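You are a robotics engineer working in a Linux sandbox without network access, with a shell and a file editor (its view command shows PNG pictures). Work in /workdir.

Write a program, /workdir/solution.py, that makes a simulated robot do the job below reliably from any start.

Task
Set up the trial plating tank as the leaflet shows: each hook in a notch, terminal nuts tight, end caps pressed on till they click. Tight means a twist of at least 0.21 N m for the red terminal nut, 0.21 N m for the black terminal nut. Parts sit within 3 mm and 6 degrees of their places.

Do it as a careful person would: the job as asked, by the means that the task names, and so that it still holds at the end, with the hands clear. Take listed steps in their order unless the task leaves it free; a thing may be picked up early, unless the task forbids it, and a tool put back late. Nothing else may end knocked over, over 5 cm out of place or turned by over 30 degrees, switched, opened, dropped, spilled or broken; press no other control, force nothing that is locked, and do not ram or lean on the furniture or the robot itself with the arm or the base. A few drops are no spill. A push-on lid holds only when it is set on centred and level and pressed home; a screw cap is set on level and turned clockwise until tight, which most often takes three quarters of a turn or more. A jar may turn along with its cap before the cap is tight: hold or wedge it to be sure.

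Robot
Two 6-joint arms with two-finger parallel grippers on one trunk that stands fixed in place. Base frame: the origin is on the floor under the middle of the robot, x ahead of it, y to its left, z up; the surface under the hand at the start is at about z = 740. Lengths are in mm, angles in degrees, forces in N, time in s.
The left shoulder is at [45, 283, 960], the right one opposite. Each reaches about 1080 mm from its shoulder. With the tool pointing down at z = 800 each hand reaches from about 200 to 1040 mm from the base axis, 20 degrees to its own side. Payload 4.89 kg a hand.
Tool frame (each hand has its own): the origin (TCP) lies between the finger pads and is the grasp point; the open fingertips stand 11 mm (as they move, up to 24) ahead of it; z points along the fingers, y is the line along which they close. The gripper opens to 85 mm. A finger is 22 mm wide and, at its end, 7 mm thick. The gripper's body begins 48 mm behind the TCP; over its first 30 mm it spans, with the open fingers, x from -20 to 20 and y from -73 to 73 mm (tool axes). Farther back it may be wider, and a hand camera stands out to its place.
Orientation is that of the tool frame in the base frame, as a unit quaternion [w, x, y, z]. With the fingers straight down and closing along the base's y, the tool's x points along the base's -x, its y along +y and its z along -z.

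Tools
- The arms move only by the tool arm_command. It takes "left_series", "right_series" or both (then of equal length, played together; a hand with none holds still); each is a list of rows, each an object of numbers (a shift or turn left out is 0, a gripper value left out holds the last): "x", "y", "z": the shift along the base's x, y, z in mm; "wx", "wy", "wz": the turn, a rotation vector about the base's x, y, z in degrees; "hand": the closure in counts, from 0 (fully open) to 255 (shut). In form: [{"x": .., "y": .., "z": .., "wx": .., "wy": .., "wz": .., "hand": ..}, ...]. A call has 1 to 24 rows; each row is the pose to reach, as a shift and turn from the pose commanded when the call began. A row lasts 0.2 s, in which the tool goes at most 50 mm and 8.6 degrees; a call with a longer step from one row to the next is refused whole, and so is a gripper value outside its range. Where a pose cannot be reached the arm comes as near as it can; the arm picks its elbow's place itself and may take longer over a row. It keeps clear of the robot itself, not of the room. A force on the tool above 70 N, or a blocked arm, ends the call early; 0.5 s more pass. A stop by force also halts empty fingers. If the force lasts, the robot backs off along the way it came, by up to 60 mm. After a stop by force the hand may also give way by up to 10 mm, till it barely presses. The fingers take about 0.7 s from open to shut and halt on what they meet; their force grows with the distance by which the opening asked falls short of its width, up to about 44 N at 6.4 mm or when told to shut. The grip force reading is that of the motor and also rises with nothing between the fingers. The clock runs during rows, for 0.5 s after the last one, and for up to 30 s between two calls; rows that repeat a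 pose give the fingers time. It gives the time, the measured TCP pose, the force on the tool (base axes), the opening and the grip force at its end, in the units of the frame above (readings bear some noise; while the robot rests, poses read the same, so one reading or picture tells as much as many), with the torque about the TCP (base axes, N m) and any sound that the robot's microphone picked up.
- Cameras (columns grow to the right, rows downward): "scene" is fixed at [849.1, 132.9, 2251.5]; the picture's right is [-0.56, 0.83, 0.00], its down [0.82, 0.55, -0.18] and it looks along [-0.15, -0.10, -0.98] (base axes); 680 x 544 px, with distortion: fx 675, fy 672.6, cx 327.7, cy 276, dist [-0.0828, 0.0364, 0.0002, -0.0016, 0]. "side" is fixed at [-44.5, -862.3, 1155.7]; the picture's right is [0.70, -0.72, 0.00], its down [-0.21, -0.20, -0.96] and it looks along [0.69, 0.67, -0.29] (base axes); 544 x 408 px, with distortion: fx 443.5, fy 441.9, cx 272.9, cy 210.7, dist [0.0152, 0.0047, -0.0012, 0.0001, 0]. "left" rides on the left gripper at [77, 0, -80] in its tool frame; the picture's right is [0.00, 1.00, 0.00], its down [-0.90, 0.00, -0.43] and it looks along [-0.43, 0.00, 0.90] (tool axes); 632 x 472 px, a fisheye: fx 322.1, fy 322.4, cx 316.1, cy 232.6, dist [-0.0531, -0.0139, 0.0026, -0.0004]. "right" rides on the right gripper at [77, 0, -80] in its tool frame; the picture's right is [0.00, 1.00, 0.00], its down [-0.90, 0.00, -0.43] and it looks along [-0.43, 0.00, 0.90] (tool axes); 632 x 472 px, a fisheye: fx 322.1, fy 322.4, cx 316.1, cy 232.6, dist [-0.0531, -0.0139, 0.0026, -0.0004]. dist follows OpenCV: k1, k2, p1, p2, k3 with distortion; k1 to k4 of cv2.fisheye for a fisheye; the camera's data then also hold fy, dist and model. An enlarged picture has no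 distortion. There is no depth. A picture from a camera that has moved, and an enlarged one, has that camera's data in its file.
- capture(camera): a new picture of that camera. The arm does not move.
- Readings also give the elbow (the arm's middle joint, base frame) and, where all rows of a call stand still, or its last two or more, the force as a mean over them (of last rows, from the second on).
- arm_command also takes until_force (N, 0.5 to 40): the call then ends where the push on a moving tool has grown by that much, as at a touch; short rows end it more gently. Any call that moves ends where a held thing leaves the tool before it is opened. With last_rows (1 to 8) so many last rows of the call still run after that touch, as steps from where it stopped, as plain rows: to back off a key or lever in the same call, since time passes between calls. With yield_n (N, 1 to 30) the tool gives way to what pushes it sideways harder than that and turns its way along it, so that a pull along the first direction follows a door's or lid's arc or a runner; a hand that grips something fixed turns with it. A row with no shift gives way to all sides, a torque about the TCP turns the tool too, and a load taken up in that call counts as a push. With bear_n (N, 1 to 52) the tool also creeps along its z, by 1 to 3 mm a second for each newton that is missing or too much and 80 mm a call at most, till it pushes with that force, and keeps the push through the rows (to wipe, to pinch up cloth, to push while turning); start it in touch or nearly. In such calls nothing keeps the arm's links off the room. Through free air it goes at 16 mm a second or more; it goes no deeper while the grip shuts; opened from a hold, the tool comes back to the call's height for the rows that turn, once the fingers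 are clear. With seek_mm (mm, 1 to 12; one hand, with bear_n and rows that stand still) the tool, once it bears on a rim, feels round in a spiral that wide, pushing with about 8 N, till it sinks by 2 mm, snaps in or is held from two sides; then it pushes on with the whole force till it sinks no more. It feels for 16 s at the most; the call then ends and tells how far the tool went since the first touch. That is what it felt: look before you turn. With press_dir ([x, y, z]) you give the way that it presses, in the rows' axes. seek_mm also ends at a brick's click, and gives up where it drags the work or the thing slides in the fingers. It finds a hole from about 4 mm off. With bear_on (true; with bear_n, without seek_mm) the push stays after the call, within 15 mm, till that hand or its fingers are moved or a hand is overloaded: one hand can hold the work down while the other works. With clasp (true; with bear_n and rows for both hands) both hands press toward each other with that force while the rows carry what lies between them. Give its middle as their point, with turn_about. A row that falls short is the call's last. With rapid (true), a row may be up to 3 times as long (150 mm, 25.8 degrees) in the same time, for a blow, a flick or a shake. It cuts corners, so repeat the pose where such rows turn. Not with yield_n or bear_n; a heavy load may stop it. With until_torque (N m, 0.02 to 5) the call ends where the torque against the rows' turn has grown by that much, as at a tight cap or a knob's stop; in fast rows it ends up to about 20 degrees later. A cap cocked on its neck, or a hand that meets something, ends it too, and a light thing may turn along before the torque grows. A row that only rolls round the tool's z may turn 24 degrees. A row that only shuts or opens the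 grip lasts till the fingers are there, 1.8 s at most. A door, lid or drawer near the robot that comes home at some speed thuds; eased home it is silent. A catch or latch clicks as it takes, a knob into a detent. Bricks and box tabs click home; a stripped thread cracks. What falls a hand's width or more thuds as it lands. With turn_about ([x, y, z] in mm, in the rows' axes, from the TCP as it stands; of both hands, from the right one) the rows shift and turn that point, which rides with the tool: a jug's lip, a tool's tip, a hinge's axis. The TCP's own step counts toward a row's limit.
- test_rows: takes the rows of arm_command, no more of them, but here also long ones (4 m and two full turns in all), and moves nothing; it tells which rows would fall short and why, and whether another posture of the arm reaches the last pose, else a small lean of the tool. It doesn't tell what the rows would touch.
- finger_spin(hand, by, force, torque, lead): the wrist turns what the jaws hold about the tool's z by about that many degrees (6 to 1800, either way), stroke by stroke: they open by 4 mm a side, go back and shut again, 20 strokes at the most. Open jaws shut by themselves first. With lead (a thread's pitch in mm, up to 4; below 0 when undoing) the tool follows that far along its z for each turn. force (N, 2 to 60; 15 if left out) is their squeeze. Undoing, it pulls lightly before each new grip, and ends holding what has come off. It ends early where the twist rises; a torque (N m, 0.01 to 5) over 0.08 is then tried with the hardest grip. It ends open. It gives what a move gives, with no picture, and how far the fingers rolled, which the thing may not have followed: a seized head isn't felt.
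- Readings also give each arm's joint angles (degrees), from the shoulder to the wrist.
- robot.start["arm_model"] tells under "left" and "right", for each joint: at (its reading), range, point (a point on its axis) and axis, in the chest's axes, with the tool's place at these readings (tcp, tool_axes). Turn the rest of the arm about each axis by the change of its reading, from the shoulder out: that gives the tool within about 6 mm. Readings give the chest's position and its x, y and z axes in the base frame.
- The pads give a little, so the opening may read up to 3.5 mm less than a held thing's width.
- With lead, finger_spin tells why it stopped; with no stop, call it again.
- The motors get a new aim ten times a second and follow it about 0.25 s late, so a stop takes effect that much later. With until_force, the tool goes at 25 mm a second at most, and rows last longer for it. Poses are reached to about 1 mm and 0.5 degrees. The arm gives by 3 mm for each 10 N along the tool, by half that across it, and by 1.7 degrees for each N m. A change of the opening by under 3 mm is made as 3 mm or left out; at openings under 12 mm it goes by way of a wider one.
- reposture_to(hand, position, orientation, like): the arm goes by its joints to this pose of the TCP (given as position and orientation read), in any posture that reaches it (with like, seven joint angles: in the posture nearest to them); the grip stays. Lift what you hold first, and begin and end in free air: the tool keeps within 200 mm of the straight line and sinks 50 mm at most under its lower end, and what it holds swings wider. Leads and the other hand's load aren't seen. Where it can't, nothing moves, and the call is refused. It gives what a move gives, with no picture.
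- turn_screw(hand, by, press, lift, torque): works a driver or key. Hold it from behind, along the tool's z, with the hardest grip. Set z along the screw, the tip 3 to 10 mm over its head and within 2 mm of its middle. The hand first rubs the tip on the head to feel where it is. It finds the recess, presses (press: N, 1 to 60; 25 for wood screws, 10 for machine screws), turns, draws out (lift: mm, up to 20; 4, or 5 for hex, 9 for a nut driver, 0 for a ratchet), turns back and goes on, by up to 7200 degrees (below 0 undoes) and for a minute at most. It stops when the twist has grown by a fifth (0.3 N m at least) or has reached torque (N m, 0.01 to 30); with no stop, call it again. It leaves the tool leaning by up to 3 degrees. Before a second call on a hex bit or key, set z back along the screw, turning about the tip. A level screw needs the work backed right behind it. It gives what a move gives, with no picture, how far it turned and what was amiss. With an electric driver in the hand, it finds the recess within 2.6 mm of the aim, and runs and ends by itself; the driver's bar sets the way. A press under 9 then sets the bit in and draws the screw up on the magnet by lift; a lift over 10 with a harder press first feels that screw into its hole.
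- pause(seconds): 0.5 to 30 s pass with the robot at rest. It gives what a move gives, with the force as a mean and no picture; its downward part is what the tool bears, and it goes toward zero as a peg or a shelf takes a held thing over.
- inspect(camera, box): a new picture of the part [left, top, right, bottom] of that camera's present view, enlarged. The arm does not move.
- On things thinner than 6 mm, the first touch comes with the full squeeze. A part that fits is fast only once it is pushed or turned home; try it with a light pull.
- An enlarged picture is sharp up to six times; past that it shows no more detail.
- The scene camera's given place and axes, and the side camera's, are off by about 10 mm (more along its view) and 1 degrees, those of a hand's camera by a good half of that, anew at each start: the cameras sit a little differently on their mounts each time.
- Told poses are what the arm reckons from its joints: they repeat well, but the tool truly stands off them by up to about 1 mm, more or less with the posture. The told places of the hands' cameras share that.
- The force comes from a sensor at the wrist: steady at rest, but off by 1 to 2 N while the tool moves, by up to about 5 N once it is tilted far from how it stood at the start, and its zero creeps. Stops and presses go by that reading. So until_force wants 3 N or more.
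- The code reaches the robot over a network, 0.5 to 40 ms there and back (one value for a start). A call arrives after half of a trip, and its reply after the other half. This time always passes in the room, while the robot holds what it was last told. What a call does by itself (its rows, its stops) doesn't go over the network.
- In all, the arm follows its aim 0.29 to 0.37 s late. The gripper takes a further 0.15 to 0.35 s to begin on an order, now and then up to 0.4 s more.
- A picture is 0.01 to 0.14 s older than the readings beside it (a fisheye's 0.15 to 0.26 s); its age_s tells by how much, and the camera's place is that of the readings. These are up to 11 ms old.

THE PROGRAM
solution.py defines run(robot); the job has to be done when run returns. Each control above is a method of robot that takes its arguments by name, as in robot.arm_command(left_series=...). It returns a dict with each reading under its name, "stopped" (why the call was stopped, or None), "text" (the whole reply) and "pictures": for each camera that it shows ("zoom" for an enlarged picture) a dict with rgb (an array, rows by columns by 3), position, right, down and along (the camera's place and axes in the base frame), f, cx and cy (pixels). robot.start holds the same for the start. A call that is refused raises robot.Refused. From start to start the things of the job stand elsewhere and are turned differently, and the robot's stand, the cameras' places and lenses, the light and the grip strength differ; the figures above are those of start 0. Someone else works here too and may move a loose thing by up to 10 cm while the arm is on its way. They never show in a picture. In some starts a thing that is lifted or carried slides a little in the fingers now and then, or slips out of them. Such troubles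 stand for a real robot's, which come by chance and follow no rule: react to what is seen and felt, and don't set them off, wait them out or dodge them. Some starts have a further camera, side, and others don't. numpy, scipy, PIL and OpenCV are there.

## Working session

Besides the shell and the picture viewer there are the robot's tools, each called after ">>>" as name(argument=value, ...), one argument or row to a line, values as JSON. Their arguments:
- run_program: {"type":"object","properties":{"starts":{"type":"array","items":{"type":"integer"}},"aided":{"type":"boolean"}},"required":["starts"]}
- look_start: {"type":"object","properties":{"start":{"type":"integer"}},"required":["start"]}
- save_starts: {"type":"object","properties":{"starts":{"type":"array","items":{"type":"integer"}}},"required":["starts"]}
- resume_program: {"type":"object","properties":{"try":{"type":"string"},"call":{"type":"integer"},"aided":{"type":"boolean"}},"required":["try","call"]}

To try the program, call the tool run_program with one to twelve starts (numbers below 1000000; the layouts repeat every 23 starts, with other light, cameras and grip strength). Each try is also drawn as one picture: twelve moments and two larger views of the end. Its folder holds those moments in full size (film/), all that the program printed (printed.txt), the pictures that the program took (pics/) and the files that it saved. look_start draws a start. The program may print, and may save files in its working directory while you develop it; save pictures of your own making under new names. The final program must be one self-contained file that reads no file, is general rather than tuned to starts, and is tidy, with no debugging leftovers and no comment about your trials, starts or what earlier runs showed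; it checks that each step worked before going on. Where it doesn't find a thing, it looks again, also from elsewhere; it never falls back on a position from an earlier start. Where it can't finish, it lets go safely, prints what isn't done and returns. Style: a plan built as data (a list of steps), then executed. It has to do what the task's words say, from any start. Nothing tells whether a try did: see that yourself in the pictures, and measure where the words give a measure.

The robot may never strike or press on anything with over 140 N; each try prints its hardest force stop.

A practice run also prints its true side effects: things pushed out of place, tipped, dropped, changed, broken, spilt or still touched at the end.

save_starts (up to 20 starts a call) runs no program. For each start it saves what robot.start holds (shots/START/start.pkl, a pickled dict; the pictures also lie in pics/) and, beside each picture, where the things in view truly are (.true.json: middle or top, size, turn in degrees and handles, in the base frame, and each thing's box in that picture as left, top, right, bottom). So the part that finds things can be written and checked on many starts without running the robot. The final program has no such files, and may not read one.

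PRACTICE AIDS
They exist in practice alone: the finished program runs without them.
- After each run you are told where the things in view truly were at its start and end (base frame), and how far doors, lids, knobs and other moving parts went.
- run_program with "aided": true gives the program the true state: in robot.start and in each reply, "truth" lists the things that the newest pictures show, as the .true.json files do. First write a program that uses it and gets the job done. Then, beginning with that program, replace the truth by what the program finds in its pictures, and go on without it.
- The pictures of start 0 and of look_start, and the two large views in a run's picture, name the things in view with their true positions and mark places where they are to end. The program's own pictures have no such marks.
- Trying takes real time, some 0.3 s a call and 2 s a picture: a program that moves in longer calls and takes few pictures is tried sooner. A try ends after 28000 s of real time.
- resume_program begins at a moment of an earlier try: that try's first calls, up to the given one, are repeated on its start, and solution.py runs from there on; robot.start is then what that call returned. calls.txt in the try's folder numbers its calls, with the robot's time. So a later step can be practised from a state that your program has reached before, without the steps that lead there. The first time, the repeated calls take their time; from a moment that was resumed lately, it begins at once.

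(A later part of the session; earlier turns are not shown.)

```bash
cd /workdir; wc -l src/*; cat src/00_head.py src/10_shape.py src/15_models.py
```

```text
   121 src/00_head.py
   147 src/10_shape.py
    81 src/15_models.py
   161 src/20_fit.py
    78 src/30_world.py
   319 src/40_arm.py
   158 src/50_lines.py
   293 src/55_detect.py
   236 src/60_scout.py
   449 src/70_grips.py
    71 src/75_room.py
   231 src/80_work.py
    22 src/90_job.py
  2367 total
"""Set up the trial plating tank as its leaflet shows.

The hand cameras calibrate themselves on a survey of the bench. Edges seen from several sides are
raised to 3-D lines, and models of the parts and fixtures are fitted to them. A list of steps then
takes each part to its seat: look, choose a grip that suits both ends (by way of the bench or the
other hand where none does), carry, seat by feel, and look again to check.

Lengths are in mm, angles in degrees, forces in N. A pose is a 4 x 4 matrix in the base frame.
"""
import itertools
from contextlib import contextmanager, suppress
from dataclasses import dataclass, field, replace
from functools import cache, cached_property

import cv2
import numpy as np
from scipy.sparse.csgraph import dijkstra
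from scipy.spatial import cKDTree
from scipy.spatial.distance import cdist
from scipy.spatial.transform import Rotation

HANDS = ("right", "left")
EX, EY, EZ = np.eye(3)


class Setback(Exception):
    """A move or a check did not work out; the step may be tried again."""


# ---------------------------------------------------------------------------------------------
# Poses
# ---------------------------------------------------------------------------------------------

def dot(a, b):
    return np.einsum("...i,...i", a, b)


def cross(a, b):
    a, b = np.asarray(a), np.asarray(b)
    return a[..., [1, 2, 0]] * b[..., [2, 0, 1]] - a[..., [2, 0, 1]] * b[..., [1, 2, 0]]


def norm(v):
    return np.sqrt(dot(v, v))


def unit(v):
    v = np.asarray(v, float)
    return v / np.maximum(norm(v), 1e-12)[..., None]


def pose(rotation=None, position=(0, 0, 0)):
    rotation = np.eye(3) if rotation is None else np.asarray(rotation, float)
    position = np.asarray(position, float)
    out = np.zeros(np.broadcast_shapes(rotation.shape[:-2], position.shape[:-1]) + (4, 4))
    out[..., :3, :3], out[..., :3, 3], out[..., 3, 3] = rotation, position, 1
    return out


def shift(x=0.0, y=0.0, z=0.0):
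    return pose(None, (x, y, z))


def turn(axis, degrees):
    """Turn (or turns, for an array of angles) about an axis through the origin."""
    vectors = np.multiply.outer(np.radians(degrees), unit(axis))
    matrices = Rotation.from_rotvec(vectors.reshape(-1, 3)).as_matrix()
    return pose(matrices.reshape(vectors.shape[:-1] + (3, 3)))


def inverse(T):
    R = np.swapaxes(T[..., :3, :3], -1, -2)
    return pose(R, -(R @ T[..., :3, 3:])[..., 0])


def apply(T, points):
    return np.asarray(points, float) @ np.swapaxes(T[..., :3, :3], -1, -2) + (
        T[..., None, :3, 3] if T.ndim > 2 else T[:3, 3])


def moved(T, by):
    return pose(T[..., :3, :3], T[..., :3, 3] + by)


def rotvec(R):
    return np.degrees(Rotation.from_matrix(R).as_rotvec())


def frame(z, x):
    """Rotation whose z axis is z and whose x axis is as near to x as can be."""
    z = unit(z)
    y = unit(cross(z, x))
    return np.stack([cross(y, z), y, z + 0 * y], axis=-1)


def heading(T):
    return np.degrees(np.arctan2(T[1, 0], T[0, 0]))


def bearing(degrees):
    a = np.radians(degrees)
    return np.stack([np.cos(a), np.sin(a), 0 * a], axis=-1)


def angle_between(a, b):
    return np.degrees(np.arccos(np.clip(dot(unit(a), unit(b)), -1, 1)))


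def differ(A, B):
    """How far apart two poses are: the shift and the turn."""
    return norm(A[:3, 3] - B[:3, 3]), norm(rotvec(A[:3, :3] @ B[:3, :3].T))


def between(A, B, step=8.0, step_angle=4.0):
    """Poses along the straight way from A to B, without A."""
    d, w = B[:3, 3] - A[:3, 3], rotvec(B[:3, :3] @ A[:3, :3].T)
    n = int(max(1, np.ceil(norm(d) / step), np.ceil(norm(w) / step_angle)))
    s = np.arange(1, n + 1)[:, None] / n
    return pose(Rotation.from_rotvec(np.radians(w) * s).as_matrix() @ A[:3, :3], A[:3, 3] + d * s)


# ---------------------------------------------------------------------------------------------
# Shapes: unions of boxes and of turned profiles along the local z axis
# ---------------------------------------------------------------------------------------------

def box(x, y, z):
    """Box from three spans; a single number is a half width."""
    return np.array([(-s, s) if np.isscalar(s) else sorted(s) for s in (x, y, z)], float).T


def rectangle(x, y, z):
    (x0, y0, _), (x1, y1, _) = box(x, y, 0)
    corners = [(x0, y0, z), (x1, y0, z), (x1, y1, z), (x0, y1, z)]
    return [(corners[i - 1], corners[i]) for i in range(4)]


def spread(low, high, pitch):
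    n = max(1, int(round((high - low) / pitch)))
    return low + (np.arange(n) + 0.5) * (high - low) / n


class Shape:
    """boxes and rounds (x, y, [(z, radius), ...]) are solid; marks and rings (x, y, z, radius)
    are further edges on their faces; glass is solid too, but shows no edges worth following.
    A fit must find edges both above and below the height of the neck."""

    def __init__(self, boxes=(), rounds=(), marks=(), rings=(), glass=(), pitch=3.0, grain=2.5, neck=-1.0):
        self.neck = neck
        self.boxes = np.array(list(boxes) + list(glass)).reshape(-1, 2, 3)
        self.drums = np.array([(x, y, z0, z1, min(r0, r1), max(r0, r1)) for x, y, profile in rounds
                               for (z0, r0), (z1, r1) in zip(profile, profile[1:]) if z1 > z0]).reshape(-1, 6)
        lines = [np.array(m, float) for m in marks] + [e for b in boxes for e in self._real_edges(b)]
        self.lines = np.array(lines).reshape(-1, 2, 3)
        samples = [(a + unit(b - a) * s, unit(b - a)) for a, b in self.lines if norm(b - a) > 2.5
                   for s in spread(0.7, norm(b - a) - 0.7, pitch)]
        circles = list(rings) + [(x, y, z, r) for x, y, profile in rounds for z, r in profile if r > 1.6]
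        for x, y, z, r in circles:
            samples += [((x, y, z) + r * bearing(a), bearing(a + 90))
                        for a in spread(0, 360, min(30, np.degrees(pitch / r)))]
        self.points, self.tangents = np.array(samples).reshape(-1, 2, 3).transpose(1, 0, 2)
        self.flanks = np.array([(x, y, z, np.interp(z, (z0, z1), (r0, r1))) for x, y, profile in rounds
                                for (z0, r0), (z1, r1) in zip(profile, profile[1:]) if z1 - z0 > 4 * abs(r1 - r0) + 2
                                for z in spread(z0 + 0.5, z1 - 0.5, min(pitch, 3))]).reshape(-1, 4)
        hull = [box((x - r, x + r), (y - r, y + r), (z0, z1)) for x, y, z0, z1, _, r in self.drums]
        corners = np.array(list(self.boxes) + hull).reshape(-1, 3)
        self.bounds = np.array([corners.min(0), corners.max(0)])
        self.middle, self.radius = self.bounds.mean(0), norm(self.bounds[1] - self.bounds[0]) / 2
        self.cores = np.array([np.average(b, 0, (1 - s, s)) for b in self.boxes for s in (0.35, 0.65)] + [
            (x + dx, y, (z0 + z1) / 2) for x, y, z0, z1, r, _ in self.drums if r > 8.5 for dx in (-r / 3, r / 3)])
        self.skin, self.sparse_skin = self.surface(grain), self.surface(3 * grain)

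    def _real_edges(self, b):
        """The stretches of a box's edges along which the whole shape has a corner."""
        for axis in range(3):
            u, v = (axis + 1) % 3, (axis + 2) % 3
            cuts = np.unique(np.clip(self.boxes[:, :, axis], b[0, axis], b[1, axis]))
            for i, j in itertools.product((0, 1), repeat=2):
                line = np.zeros((len(cuts), 3))
                line[:, axis], line[:, u], line[:, v] = cuts, b[i, u], b[j, v]
                filled = sum(self.distance((line[1:] + line[:-1]) / 2 + np.eye(3)[u] * du + np.eye(3)[v] * dv) < 0
                             for du in (-0.1, 0.1) for dv in (-0.1, 0.1))
                flips = np.nonzero(np.diff(np.r_[0, filled % 2, 0]))[0]
                yield from (line[[start, stop]] for start, stop in flips.reshape(-1, 2))

    def surface(self, grain):
        """Points over the surface, about four grains apart."""
        points = []
        for b in self.boxes:
            steps = [np.linspace(lo, hi, 2 + int((hi - lo) / (4 * grain))) for lo, hi in b.T]
            grid = np.array(list(itertools.product(*steps)))
            points += list(grid[((grid == b[0]) | (grid == b[1])).any(1)])
        for x, y, z0, z1, _, r in self.drums:
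            points += [(x, y, z) + r * bearing(a) for z in np.linspace(z0, z1, 2 + int((z1 - z0) / (3 * grain)))
                       for a in range(0, 360, 30 if r > 8 else 90)]
        return np.array(points)

    def distance(self, points):
        """Signed distance of points (in the shape's frame) from its surface."""
        p = np.asarray(points, np.float32)
        x, y, z = p[..., 0], p[..., 1], p[..., 2]
        best = np.full(p.shape[:-1], 1e6, np.float32)
        gaps = [[np.abs(v - float(lo + hi) / 2) - float(hi - lo) / 2 for v, lo, hi in zip((x, y, z), *b)]
                for b in self.boxes]
        gaps += [[np.hypot(x - cx, y - cy) - r, np.abs(z - (z0 + z1) / 2) - (z1 - z0) / 2]
                 for cx, cy, z0, z1, _, r in self.drums.tolist()]
        for gap in gaps:
            outside = np.sqrt(sum(np.maximum(g, 0) ** 2 for g in gap))
            best = np.minimum(best, outside + np.minimum(np.maximum.reduce(gap), 0))
        return best

    def hides(self, points, eye, inset=0.25):
        """Which sight lines from the points to the eye (both in the shape's frame) cross the shape."""
        d = eye - points
        d[np.abs(d) < 1e-9] = 1e-9
        hidden = np.zeros(len(points), bool)
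        if len(self.boxes):
            start, way = np.ascontiguousarray(points.T)[:, None], np.ascontiguousarray(d.T)[:, None]
            a, b = ((self.boxes[:, end].T[..., None] + inward - start) / way for end, inward in enumerate((inset, -inset)))
            enter, leave = np.minimum(a, b).max(0), np.maximum(a, b).min(0)
            hidden |= (np.maximum(enter, 0) < np.minimum(leave, 1)).any(0)
        if len(self.drums):
            x, y, z0, z1, r, _ = self.drums.T[:, :, None]
            a, b = (z0 + 0.1 - points[:, 2]) / d[:, 2], (z1 - 0.1 - points[:, 2]) / d[:, 2]
            enter, leave = np.maximum(np.minimum(a, b), 0), np.minimum(np.maximum(a, b), 1)
            px, py = points[:, 0] - x, points[:, 1] - y
            t = np.clip(-(px * d[:, 0] + py * d[:, 1]) / (d[:, 0] ** 2 + d[:, 1] ** 2), enter, leave)
            hidden |= ((enter < leave) & (np.hypot(px + t * d[:, 0], py + t * d[:, 1]) < r - inset)).any(0)
        return hidden

    def outline(self, eye):
        """Points and tangents of the edges that an eye (in the shape's frame) sees."""
        points, tangents = self.points, self.tangents
        if len(self.flanks):
            axis, r = self.flanks[:, :3], self.flanks[:, 3:]
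            toward = (eye - axis) * (1, 1, 0)
            c = np.minimum(r / np.maximum(norm(toward), 1e-6)[:, None], 1)
            near, side = axis + unit(toward) * r * c, cross(EZ, unit(toward)) * r * np.sqrt(1 - c * c)
            points = np.vstack([points, near + side, near - side])
            tangents = np.vstack([tangents, np.tile(EZ, (2 * len(axis), 1))])
        seen = ~self.hides(points, eye) & (np.abs(dot(unit(eye - points), tangents)) < 0.96)
        return points[seen], tangents[seen]


@dataclass(eq=False)
class Thing:
    """score tells how well it was seen, seat is the step that it has done, failed lists the holds
    that did not work, and home is where a fixture stood before it was slid aside."""
    kind: str
    shape: Shape
    pose: np.ndarray
    score: float = 0.0
    seat: object = None
    confirmed: bool = False
    failed: list = field(default_factory=list)
    home: np.ndarray = None

    @property
    def middle(self):
        return self.pose[:3, :3] @ self.shape.middle + self.pose[:3, 3]

    @property
    def skin(self):
        return apply(self.pose, self.shape.skin)

    def distance(self, points):
        return self.shape.distance(apply(inverse(self.pose), np.reshape(points, (-1, 3))))


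# ---------------------------------------------------------------------------------------------
# The things of the job. In the tank's frame the red terminals are at +x, the instruments at +y.
# ---------------------------------------------------------------------------------------------

BENCH = 740.0
DECK, POST_TOP, POST_X, HOLE_Y = 123.0, 142.0, 125.0, 78.8
FRONT_Y, MIDDLE_Y, BACK_Y = -74.3, -24.3, 25.7
BAR_END, NOTCH = 9.7, 8.5
SIDES = (-1, 1)


def turned(*profile, more=(), **options):
    return Shape(rounds=[(0, 0, list(profile)), *more], pitch=2.0, **options)


def bar_shape(ridges):
    ends = [box((s * 112.6, s * 137), 10, (0, BAR_END)) for s in SIDES]
    return Shape([box(112.6, 6.6, (0, NOTCH)), *ends, *(box(span, 6.6, (NOTCH, 15)) for span in ridges)],
                 rings=[(s * POST_X, 0, BAR_END, 4.4) for s in SIDES])


def hanger_shape(thickness):
    """The origin is the middle of the hook's roof; the plate hangs on the +y side."""
    plate = box(19, (9.8 - thickness / 2, 9.8 + thickness / 2), (-103.5, -35.5))
    return Shape([box(10, 11.7, (0, 12)), box(10, (7.7, 11.7), (-35.5, 0)), box(10, (-11.7, -7.7), (-14.5, 0)), plate],
                 pitch=2.5, grain=1.6, neck=-35)


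def finger_reach(opening):
    """How far the fingertips stand ahead of the TCP."""
    return np.sqrt(57.0 ** 2 - (opening / 2 - 5) ** 2) - 32.5


@cache
def finger_shape(opening):
    h, tip = opening / 2, finger_reach(opening)
    return Shape([box(11, (s * h, s * (h + 7)), (tip - 37.5, tip)) for s in SIDES], [(0, 0, [(-300, 39), (-90, 39)])],
                 glass=[box(7, (s * (h + 7), s * (h + 13.5)), (tip - 45, tip - 6)) for s in SIDES]
                 + [box(20, (s * min(h, 12), s * 68), (-90, tip - 39)) for s in SIDES], grain=20)


SHAPES = {
    "tank": Shape(
        [*(box((s * 107, s * 145), (-104.3, 57.6), (115, DECK)) for s in SIDES),
         box(145, (57.6, 104.7), (115, DECK)), box(107, (-104.3, -98.5), (115, 118.6))],
        [(s * POST_X, y, [(DECK, 3.9), (POST_TOP - 1.8, 3.9), (POST_TOP, 2.95)])
         for s in SIDES for y in (FRONT_Y, MIDDLE_Y, BACK_Y)],
        [line for s, y in ((1, FRONT_Y), (-1, MIDDLE_Y), (1, BACK_Y))
         for line in rectangle((s * 109.3, s * 143.1), (y - 20, y + 20), DECK)],
        [(-70, HOLE_Y, DECK, 7.8), (0, HOLE_Y, DECK, 3.9), (70, HOLE_Y, DECK, 8.7)],
        [box(124.5, (-104.3, 99), (0, 12)), box(124.5, (-104.3, -98.5), (12, 115)), box(124.5, (92, 99), (12, 115)),
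         *(box((s * 118, s * 124.5), (-98.5, 92), (12, 115)) for s in SIDES)], grain=20),
    "rack": Shape([box(118, 54, (0, 7.7)), *(box((s * 108, s * 118), 45, (7.7, 114.5)) for s in SIDES),
                   *(box(108, (s * 26, s * 40), (104.5, 114.5)) for s in SIDES)], pitch=5, grain=20),
    "stand": Shape([box(32, 94.7, (0, 7.7)), box(20, 94.7, (102.5, 110.2)),
                    *(box(20, (s * 87, s * 94.7), (7.7, 102.5)) for s in SIDES)], pitch=5, grain=20),
    "shelf": Shape([box((0, 200), 215, (86, 99)), *(box((0, 200), (s * 201, s * 215), (0, 86)) for s in SIDES)],
                   glass=[box((225, 400), 2000, (0, 1500)), box((90, 225), 212, (99, 230))], pitch=8, grain=900),
    "leaflet": Shape(glass=[box((0, 12), 212, (-4, 304))], marks=rectangle(0, 210, 300), grain=900),
    "heater": turned((-98, 3.4), (-91.5, 6.8), (0, 6.8), (0, 13), (27.6, 13), (29.6, 11),
                     more=[(s * 5, 0, [(29.6, 1.65), (37.7, 1.65)]) for s in SIDES]),
    "thermometer": turned((-99, 1.5), (-94.5, 2.95), (0, 2.95), (0, 16), (14.2, 16)),
    "air pipe": turned((-98.5, 4), (-94.3, 7.6), (-80, 7.6), (-77.5, 3.9), (0, 3.9), (0, 12), (15.7, 12), (17.8, 10),
                       (17.8, 4), (31.4, 3)),
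    "anode bar": bar_shape([(-99, -52), (-27.8, 27.8), (52, 99)]),
    "cathode bar": bar_shape([(-99, -72), (-47.8, -12), (12, 47.8), (72, 99)]),
    "red nut": turned((0, 8), (5.1, 8), (5.1, 13.6), (13.6, 13.6), (21.1, 13.6), (22, 12.8)),
    "cap": turned((0, 9), (14.8, 9), (18.1, 6)),
    "panel": hanger_shape(2),
    "anode": hanger_shape(4),
}
SHAPES["black nut"] = SHAPES["red nut"]
LEAFLET_ON_SHELF = shift(5, 0, 103) @ turn(EY, 30.2)
FIXTURES = ("tank", "shelf", "rack", "stand")
INSTRUMENTS, BARS = ("heater", "thermometer", "air pipe"), ("anode bar", "cathode bar")
NUTS, HANGERS = ("red nut", "black nut"), ("panel", "anode")
SMALL = NUTS + ("cap",)
STOCK = {"tank": 1, "shelf": 1, "rack": 1, "stand": 1, "heater": 1, "air pipe": 1, "anode bar": 2, "cathode bar": 1,
         "panel": 3, "anode": 4, "red nut": 2, "black nut": 1, "thermometer": 1, "cap": 3}
```

```bash
cd /workdir; cat src/30_world.py src/40_arm.py
```

```text
# ---------------------------------------------------------------------------------------------
# What is known of the bench, for keeping clear of it
# ---------------------------------------------------------------------------------------------

class World:
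    """The bench top, the things found on it, and clutter: points on whatever else stands there."""

    def __init__(self):
        self.top, self.things, self.clutter = BENCH, [], None

    def all(self, *kinds):
        return [thing for thing in self.things if thing.kind in kinds]

    @property
    def tank(self):
        return self.all("tank")[0]

    def without(self, *things):
        return [thing for thing in self.things if thing not in things]

    @property
    def loose(self):
        return [thing for thing in self.all(*STOCK) if thing.kind not in FIXTURES and not thing.seat]

    def riders(self, fixture):
        """What goes along when a fixture is slid."""
        seated = [thing for thing in self.things if thing.seat and fixture.kind == "tank"]
        return seated + [part for part in self.loose if fixture.distance(part.skin).min() < 3 and (
            np.abs(apply(inverse(fixture.pose), part.middle)[:2]) < fixture.shape.bounds[1, :2]).all()]

    def carry(self, fixture, T):
        """Give a fixture a new pose, and its riders with it."""
        change = T @ inverse(fixture.pose)
        for thing in [fixture, *self.riders(fixture)]:
            thing.pose = change @ thing.pose

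    @contextmanager
    def supposing(self, gone=()):
        """Think some things away for a while; any change of poses meanwhile is undone too."""
        things, poses = self.things, [thing.pose for thing in self.things]
        self.things = self.without(*gone)
        try:
            yield
        finally:
            self.things = things
            for thing, T in zip(things, poses):
                thing.pose = T

    def gaps(self, centres, radii, skip=(), far=30.0, bench=True, clutter=True):
        """Distance (far at most) from each ball to the nearest obstacle."""
        points = centres.reshape(-1, 3).astype(np.float32)
        sizes = np.broadcast_to(radii, centres.shape[:-1]).ravel().astype(np.float32)
        gap = np.minimum(points[:, 2] - self.top - sizes, far) if bench else np.full(len(points), far)
        if not len(points):
            return gap.reshape(centres.shape[:-1])
        low, high = (points - sizes[:, None]).min(0) - far, (points + sizes[:, None]).max(0) + far
        for thing in self.without(*skip):
            half = np.abs(thing.pose[:3, :3]) @ (thing.shape.bounds[1] - thing.shape.middle)
            middle = thing.middle
            if (middle - half > high).any() or (middle + half < low).any():
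                continue
            near = np.nonzero(np.abs(points[:, 2] - middle[2]) < half[2] + sizes + far)[0]
            near = near[(np.abs(points[near, :2] - middle[:2]) < half[:2] + sizes[near, None] + far).all(1)]
            if len(near):
                gap[near] = np.minimum(gap[near], thing.distance(points[near]) - sizes[near])
        if clutter and self.clutter is not None:
            distance = self.clutter.query(points, distance_upper_bound=far + sizes.max())[0]
            gap = np.minimum(gap, distance - sizes)
        return gap.reshape(centres.shape[:-1])

    def clearance(self, centres, radii, skip=(), far=30.0, **options):
        return self.gaps(centres, radii, skip, far, **options).min(-1, initial=far)

    def snags(self, centres, radii):
        """Which sets of balls touch clutter."""
        return self.clearance(centres, radii, self.things, 1, bench=False) < 0


# ---------------------------------------------------------------------------------------------
# An arm: its build, its moves and its camera
# ---------------------------------------------------------------------------------------------

UPPER_ARM, FOREARM, WRIST_OFFSET, WRIST_LINK, TOOL_LENGTH = 425.0, 392.0, 133.3, 100.0, 242.0
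DOWN = np.diag([-1.0, 1.0, -1.0])
MOUNT = pose(frame((-0.4305, 0, 0.9026), EY), (77, 0, -80))
WIDE_OPEN, LINKS = 85.0, 14
COUNTS = ((0, 18.4, 45.2, 85.2), (255, 200, 120, 0))
BODY_BALLS = np.array(
    [(0, 0, z, 39) for z in range(-115, -300, -25)] + [(0, 0, -TOOL_LENGTH, 50)]
    + [(x, y, -62, 14) for x in (-3, 3) for y in (-12, 0, 12)] + [(0, y, -84, 24) for y in (-22, 0, 22)]
    + [(-41, y, z, 16) for y in (-7, 7) for z in (-92, -108)] + [(82, 0, -98, 22), (62, 0, -104, 15), (45, 0, -108, 15)],
    float)


@cache
def gripper_balls(opening, fine=False):
    """Balls (x, y, z, radius in the tool frame) that fill the fingers, their links and the body."""
    h, tip = opening / 2, finger_reach(opening)
    elbow = [np.interp(opening, (0, 18, 45, 85), v) for v in ((55, 58, 61, 63), (-64, -68, -75, -88))]
    links = [np.linspace(a, b, n) for a, b, n in (((h + 7.5, tip - 45), (12.5, -77), 5), (elbow, (35, -92), 3),
                                                  ((h + 7.5, tip - 45), (h + 27, tip - 50), 3),
                                                  ((h + 27, tip - 50), elbow, 5))]
    if fine:
        half = [(x, h + 3.5, tip - z, 3.5) for x in np.linspace(-7.5, 7.5, 4) for z in np.linspace(3.5, 35, 7)]
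        half += [(x, h + y, tip - 1, 1) for x in np.linspace(-8, 8, 5) for y in (1, 6)]
        half += [(x, h + 9.5, tip - z, 4.3) for x in (-3, 3) for z in np.linspace(10, 42, 6)]
        half += [(x, y, z, 8.5) for x in (-13, 0, 13) for y, z in np.vstack(links)]
    else:
        half = [(x, h + 5, tip - z, 9) for x in (-5, 5) for z in (6, 18, 30)]
        half += [(0, y, z, 20) for y, z in (links[0][1], links[3][0], links[3][-1])]
    return np.vstack([half, np.array(half) * (1, -1, 1, 1), BODY_BALLS + (0, 0, 0, 3 * fine)])


class Arm:
    """rig holds the robot, the latest readings, the world and both arms. held is the part in the
    fingers, grip its pose in the tool frame and width its size between the pads; the grip is firm
    if it is known well enough to seat the part. claims are tool poses that the other arm keeps off."""

    def __init__(self, rig, name):
        self.rig, self.name, self.side = rig, name, 1 if name == "right" else -1
        start = rig.robot.start
        self.base = np.add(start["chest position"], start["arm_model"][name]["point"][0])
        self.limits = np.delete(np.array(start["arm_model"][name]["range"]), 2, 0).T + [[6], [-6]]
        self.limits[0, 2], self.limits[:, 4] = 14, (22, 158)
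        self.lens = {key: value for key, value in start["pictures"][name].items() if key != "rgb"}
        self.mount, self.zeros = MOUNT, np.zeros(6)
        self.held, self.grip, self.width, self.firm, self.claims = None, None, 0.0, False, []
        self.home = pose(DOWN, (400, -560 * self.side, 1130))

    @property
    def other(self):
        return next(arm for arm in self.rig.arms if arm is not self)

    def reading(self, key):
        return np.array(self.rig.readings[f"{self.name}_{key}"], float)

    @property
    def opening(self):
        return float(self.reading("opening"))

    @property
    def hand(self):
        return Thing("fingers", finger_shape(round(self.opening)), self.pose)

    @property
    def load(self):
        """The held part, at the pose that it has now."""
        return Thing(self.held.kind, self.held.shape, self.pose @ self.grip)

    @property
    def pose(self):
        R = Rotation.from_quat(self.reading("orientation"), scalar_first=True).as_matrix()
        return self.corrected(pose(R, self.reading("position")))

    def corrected(self, told):
        """Where the tool stands when the arm reckons it at this pose, given the errors of the joints' zeros."""
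        return self.frames(self.solve(told) + self.zeros)[0]

    # --- kinematics, elbow up

    def solve(self, T):
        z = T[..., :3, 2]
        wrist = T[..., :3, 3] - TOOL_LENGTH * z - self.base
        swing = np.degrees(np.arctan2(wrist[..., 1], wrist[..., 0])
                           - self.side * np.arcsin(np.minimum(WRIST_OFFSET / norm(wrist[..., :2]), 1)))
        out, across = bearing(swing), bearing(swing + 90)
        link = unit(cross(z, across))
        r, h = ((wrist - WRIST_LINK * link) * out).sum(-1), wrist[..., 2] - WRIST_LINK * link[..., 2]
        elbow = np.arccos(np.clip((r * r + h * h - UPPER_ARM ** 2 - FOREARM ** 2) / (2 * UPPER_ARM * FOREARM), -1, 1))
        lift = np.arctan2(r, h) - np.arctan2(FOREARM * np.sin(elbow), UPPER_ARM + FOREARM * np.cos(elbow))
        pitch = np.degrees(lift + elbow - np.arctan2((link * out).sum(-1), link[..., 2])) + 90
        roll = np.degrees(np.arctan2((link * T[..., :3, 1]).sum(-1), -(link * T[..., :3, 0]).sum(-1)))
        return np.stack([self.side * swing, np.degrees(lift), np.degrees(elbow), (pitch + 76) % 360 - 76,
                         angle_between(z, self.side * across), self.side * roll], -1)

    def joints(self, T):
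        """Joint angles for tool poses; NaN where they are out of reach."""
        q = self.solve(T)
        return np.where(((q > self.limits[0]) & (q < self.limits[1])).all(-1, keepdims=True), q, np.nan)

    def reaches(self, T):
        return np.isfinite(self.joints(T)[..., 0])

    def frames(self, q):
        """Tool poses for joint angles, and balls (centres, radii) that fill the arm's links."""
        out, inward = bearing(self.side * q[..., 0]), self.side * bearing(self.side * q[..., 0] + 90)

        def leaning(degrees):
            return out * np.sin(np.radians(degrees))[..., None] + EZ * np.cos(np.radians(degrees))[..., None]

        elbow = self.base + UPPER_ARM * leaning(q[..., 1])
        knuckle = elbow + FOREARM * leaning(q[..., 1] + q[..., 2])
        pitch = q[..., 1] + q[..., 2] - q[..., 3] + 90
        link, joint = leaning(pitch), knuckle + WRIST_OFFSET * inward
        lean, roll = np.radians(q[..., 4:5]), np.radians(self.side * q[..., 5:])
        z = inward * np.cos(lean) + leaning(pitch + 90) * np.sin(lean)
        x = -link * np.cos(roll) - cross(z, link) * np.sin(roll)
        balls = [(elbow + (knuckle - elbow) * s, 62 - 16 * s) for s in np.linspace(0, 1, 8)]
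        balls += [(elbow + 138 * inward, 70), (knuckle - 25 * inward, 48), (knuckle + 60 * inward, 46), (joint, 50),
                  (joint - 30 * link, 46), (joint + 50 * link, 44)]
        centres, radii = zip(*balls)
        return pose(frame(z, x), joint + WRIST_LINK * link + TOOL_LENGTH * z), np.stack(centres, -2), np.array(radii)

    def balls(self, q, opening=None, load=True):
        """Coarse balls over the whole arm and what it holds."""
        T, links, radii = self.frames(q)
        local = gripper_balls(round(self.opening) if opening is None else opening)
        if self.held and load:
            skin = apply(self.grip, self.held.shape.sparse_skin)
            local = np.vstack([local, np.c_[skin, np.full(len(skin), 3.0)]])
        return np.concatenate([links, apply(T, local[:, :3])], -2), np.r_[radii, local[:, 3]]

    @property
    def angles(self):
        return self.solve(self.pose)

    def clearance(self, q, mind_other=True, opening=None, skip=None, links_only=False):
        """How far the arm stays off everything at these joint angles; negative if out of reach.
        With things to skip, what it holds is left out too."""
        result, valid = np.full(len(q), -99.0), np.isfinite(q[:, 0])
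        if valid.any():
            centres, radii = self.frames(q[valid])[1:] if links_only else self.balls(q[valid], opening, skip is None)
            gap = np.minimum(self.rig.world.clearance(centres, radii, skip or ()), (centres[:, 9:, 0] - radii[9:] - 90).min(1))
            if mind_other:
                gap = np.minimum(gap, self.off_other(centres, radii))
            result[valid] = gap
        return result

    def off_other(self, centres, radii):
        """How far sets of balls stay off the other arm."""
        others, sizes = self.other.balls(self.other.solve(np.array([self.other.pose, *self.other.claims])))
        apart = np.min([(cdist(centres.reshape(-1, 3), one) - sizes).min(1) for one in others], 0)
        return (apart.reshape(len(centres), -1) - radii).min(1)

    # --- moves

    def command(self, rows, **options):
        reply = self.rig.call("arm_command", **{f"{self.name}_series": rows}, **options)
        return reply["stopped"]

    def follow(self, poses, **options):
        """Go through the poses, a row each. Tells why the arm stopped early, if it did."""
        for first in range(0, len(poses), 24):
            here = self.pose
            rows = [dict(zip(("x", "y", "z", "wx", "wy", "wz"),
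                             np.r_[T[:3, 3] - here[:3, 3], rotvec(T[:3, :3] @ here[:3, :3].T)].tolist()))
                    for T in poses[first:first + 24]]
            stopped = self.command(rows, **options)
            if stopped:
                return stopped
        return None

    def miss(self, T):
        return differ(T, self.pose)

    def glide(self, poses):
        stopped = self.follow(poses)
        if stopped or max(self.miss(poses[-1])) > 6:
            raise Setback(f"the {self.name} arm did not get there ({stopped})")

    def line(self, T, step=30.0):
        self.glide(between(self.pose, T, step, 7))

    def feel(self, poses, force):
        """Go slowly through the poses until the tool meets something. Gives what is left of the way."""
        stopped = self.follow(poses, until_force=force)
        if stopped and "was asked" not in stopped:
            raise Setback(f"the {self.name} arm was {stopped}")
        return self.miss(poses[-1])[0]

    def creep(self, T, force, step=5.0):
        return self.feel(between(self.pose, T, step, 2), force)

    def settle(self, T, within=0.3):
        """Take out what is left of the way to T."""
        for _ in range(3):
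            distance, angle = self.miss(T)
            if distance < within and angle < within / 2:
                return
            self.line(T)

    def sweep(self, a, b, step=15.0):
        """Joint angles from a to b, so close that no part of the tool goes much over step at a time."""
        q = np.linspace(a, b, 12)
        T = self.frames(q)[0]
        turns = norm(rotvec(T[1:, :3, :3] @ np.swapaxes(T[:-1, :3, :3], 1, 2)))
        count = np.maximum(norm(np.diff(T[:, :3, 3], axis=0)), 5.5 * turns).max() * 11 / step
        return np.linspace(a, b, int(count) + 2)[1:]

    def route(self, goal):
        """Joint angles to pass on a free way to the goal: shortest path through a lazily tested roadmap."""
        ends = np.array([self.angles, self.joints(goal)])
        if not np.isfinite(ends).all():
            raise Setback(f"the {self.name} arm cannot reach that")
        margin = min(20, *self.clearance(ends)) - 1.5
        spots = [moved(T, (-back, 0, up)) for T in (self.pose, goal)
                 for up, back in ((40, 0), (100, 0), (100, 100), (200, 0), (200, 100), (0, 100), (300, 200))]
        spots += [T @ shift(z=-back) for T in (self.pose, goal) for back in (50, 130)]
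        spots += [pose(DOWN, (x, y * self.side, 1130)) for x in (400, 550) for y in (-500, -250, 0)]
        nodes = np.vstack([self.joints(np.array(spots)), ends.mean(0) + self.rig.random.normal(0, 30, (40, 6))])
        nodes = nodes[((nodes > self.limits[0]) & (nodes < self.limits[1])).all(1)]
        nodes = np.vstack([ends, nodes[self.clearance(nodes) > margin]])
        cost = cdist(*[nodes * (1, 1, 1, 0.6, 0.6, 0.4)] * 2) + 3
        free = set()
        for _ in range(150):
            length, before = dijkstra(cost, indices=0, return_predecessors=True)
            if not np.isfinite(length[1]):
                break
            path = [1]
            while path[0]:
                path.insert(0, before[path[0]])
            for a, b in zip(path, path[1:]):
                if (a, b) not in free and self.clearance(self.sweep(nodes[a], nodes[b])).min() < margin:
                    cost[a, b] = cost[b, a] = np.inf
                    break
                free.add((a, b))
            else:
                return nodes[path]
        raise Setback(f"no free way for the {self.name} arm")

    def travel(self, goal):
        """Go to a pose round whatever is in the way; the other arm makes room if its hand is empty."""
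        if not self.other.held and self.crowds(goal):
            self.other.park()
        path = self.route(goal)
        legs = [self.sweep(a, b, 32 if self.held else 42) for a, b in zip(path, path[1:])]
        self.glide(self.frames(np.vstack([np.vstack([leg, leg[-1:]]) for leg in legs])[:-1])[0])

    def crowds(self, goal):
        return self.reaches(goal) and self.off_other(*self.balls(self.sweep(self.angles, self.joints(goal), 60))).min() < 120

    @property
    def parked(self):
        return max(self.miss(self.home)) < 10

    def park(self):
        if not self.parked:
            path = self.route(self.home)
            self.glide(self.frames(np.vstack([self.sweep(a, b, 42) for a, b in zip(path, path[1:])]))[0])

    def spread(self, opening):
        self.command([{"hand": float(np.round(np.interp(opening, *COUNTS)))}])

    # --- pictures

    def picture(self, points=None, margin=10.0, window=(150, 130, 482, 136)):
        """An enlarged picture round the points, or else of a wide window that leaves the fingers out."""
        if points is not None:
            p = apply(inverse(self.pose @ self.mount), points)
            off_axis = np.arctan2(norm(p[:, :2]), p[:, 2])[:, None]
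            bent = off_axis * np.polyval([*self.lens["dist"][::-1], 1], off_axis ** 2)
            pixels = unit(p[:, :2]) * bent * self.lens["f"] + (self.lens["cx"], self.lens["cy"])
            middle, half = (pixels.max(0) + pixels.min(0)) / 2, np.maximum(np.ptp(pixels, axis=0) / 2 + margin, 50)
            half = np.minimum(half, 190)
            middle = np.clip(middle, half, np.array([631, 471]) - half)
            window = [*(middle - half), *(middle + half)]
        self.rig.rest()
        picture = self.rig.robot.inspect(camera=self.name, box=[int(v) for v in window])["pictures"]["zoom"]
        axes = frame(picture["along"], picture["right"])
        view = View(picture, self.name, pose(axes @ MOUNT[:3, :3].T, self.reading("position")))
        view.blinds = [self.hand, self.other.hand]
        self.place(view)
        return view

    def place(self, view):
        view.blinds[0].pose = self.corrected(view.told)
        view.pose = view.blinds[0].pose @ self.mount

    def aimed(self, eyes, targets, headings, above=8.0):
        """Tool poses with the camera at the eyes and the targets that far above its axis; the
        tops of the pictures lie away from the headings."""
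        down = bearing(headings) + 0.5 * EZ
        along = unit(targets - eyes)
        camera = pose(frame(along, cross(down, along)), eyes) @ turn(EX, -above)
        return camera @ inverse(self.mount)


class Rig:
    def __init__(self, robot):
        self.robot, self.readings, self.rested = robot, robot.start, True
        self.world, self.random = World(), np.random.default_rng(0)
        self.arms = [Arm(self, name) for name in HANDS]

    def call(self, name, **arguments):
        try:
            self.readings = getattr(self.robot, name)(**arguments)
        except self.robot.Refused as refusal:
            raise Setback(f"{name} was refused: {refusal}") from None
        self.rested = name == "pause"
        return self.readings

    def rest(self):
        """Let the arms come to a standstill, so that a picture and its readings agree."""
        if not self.rested:
            self.call("pause", seconds=0.5)
```

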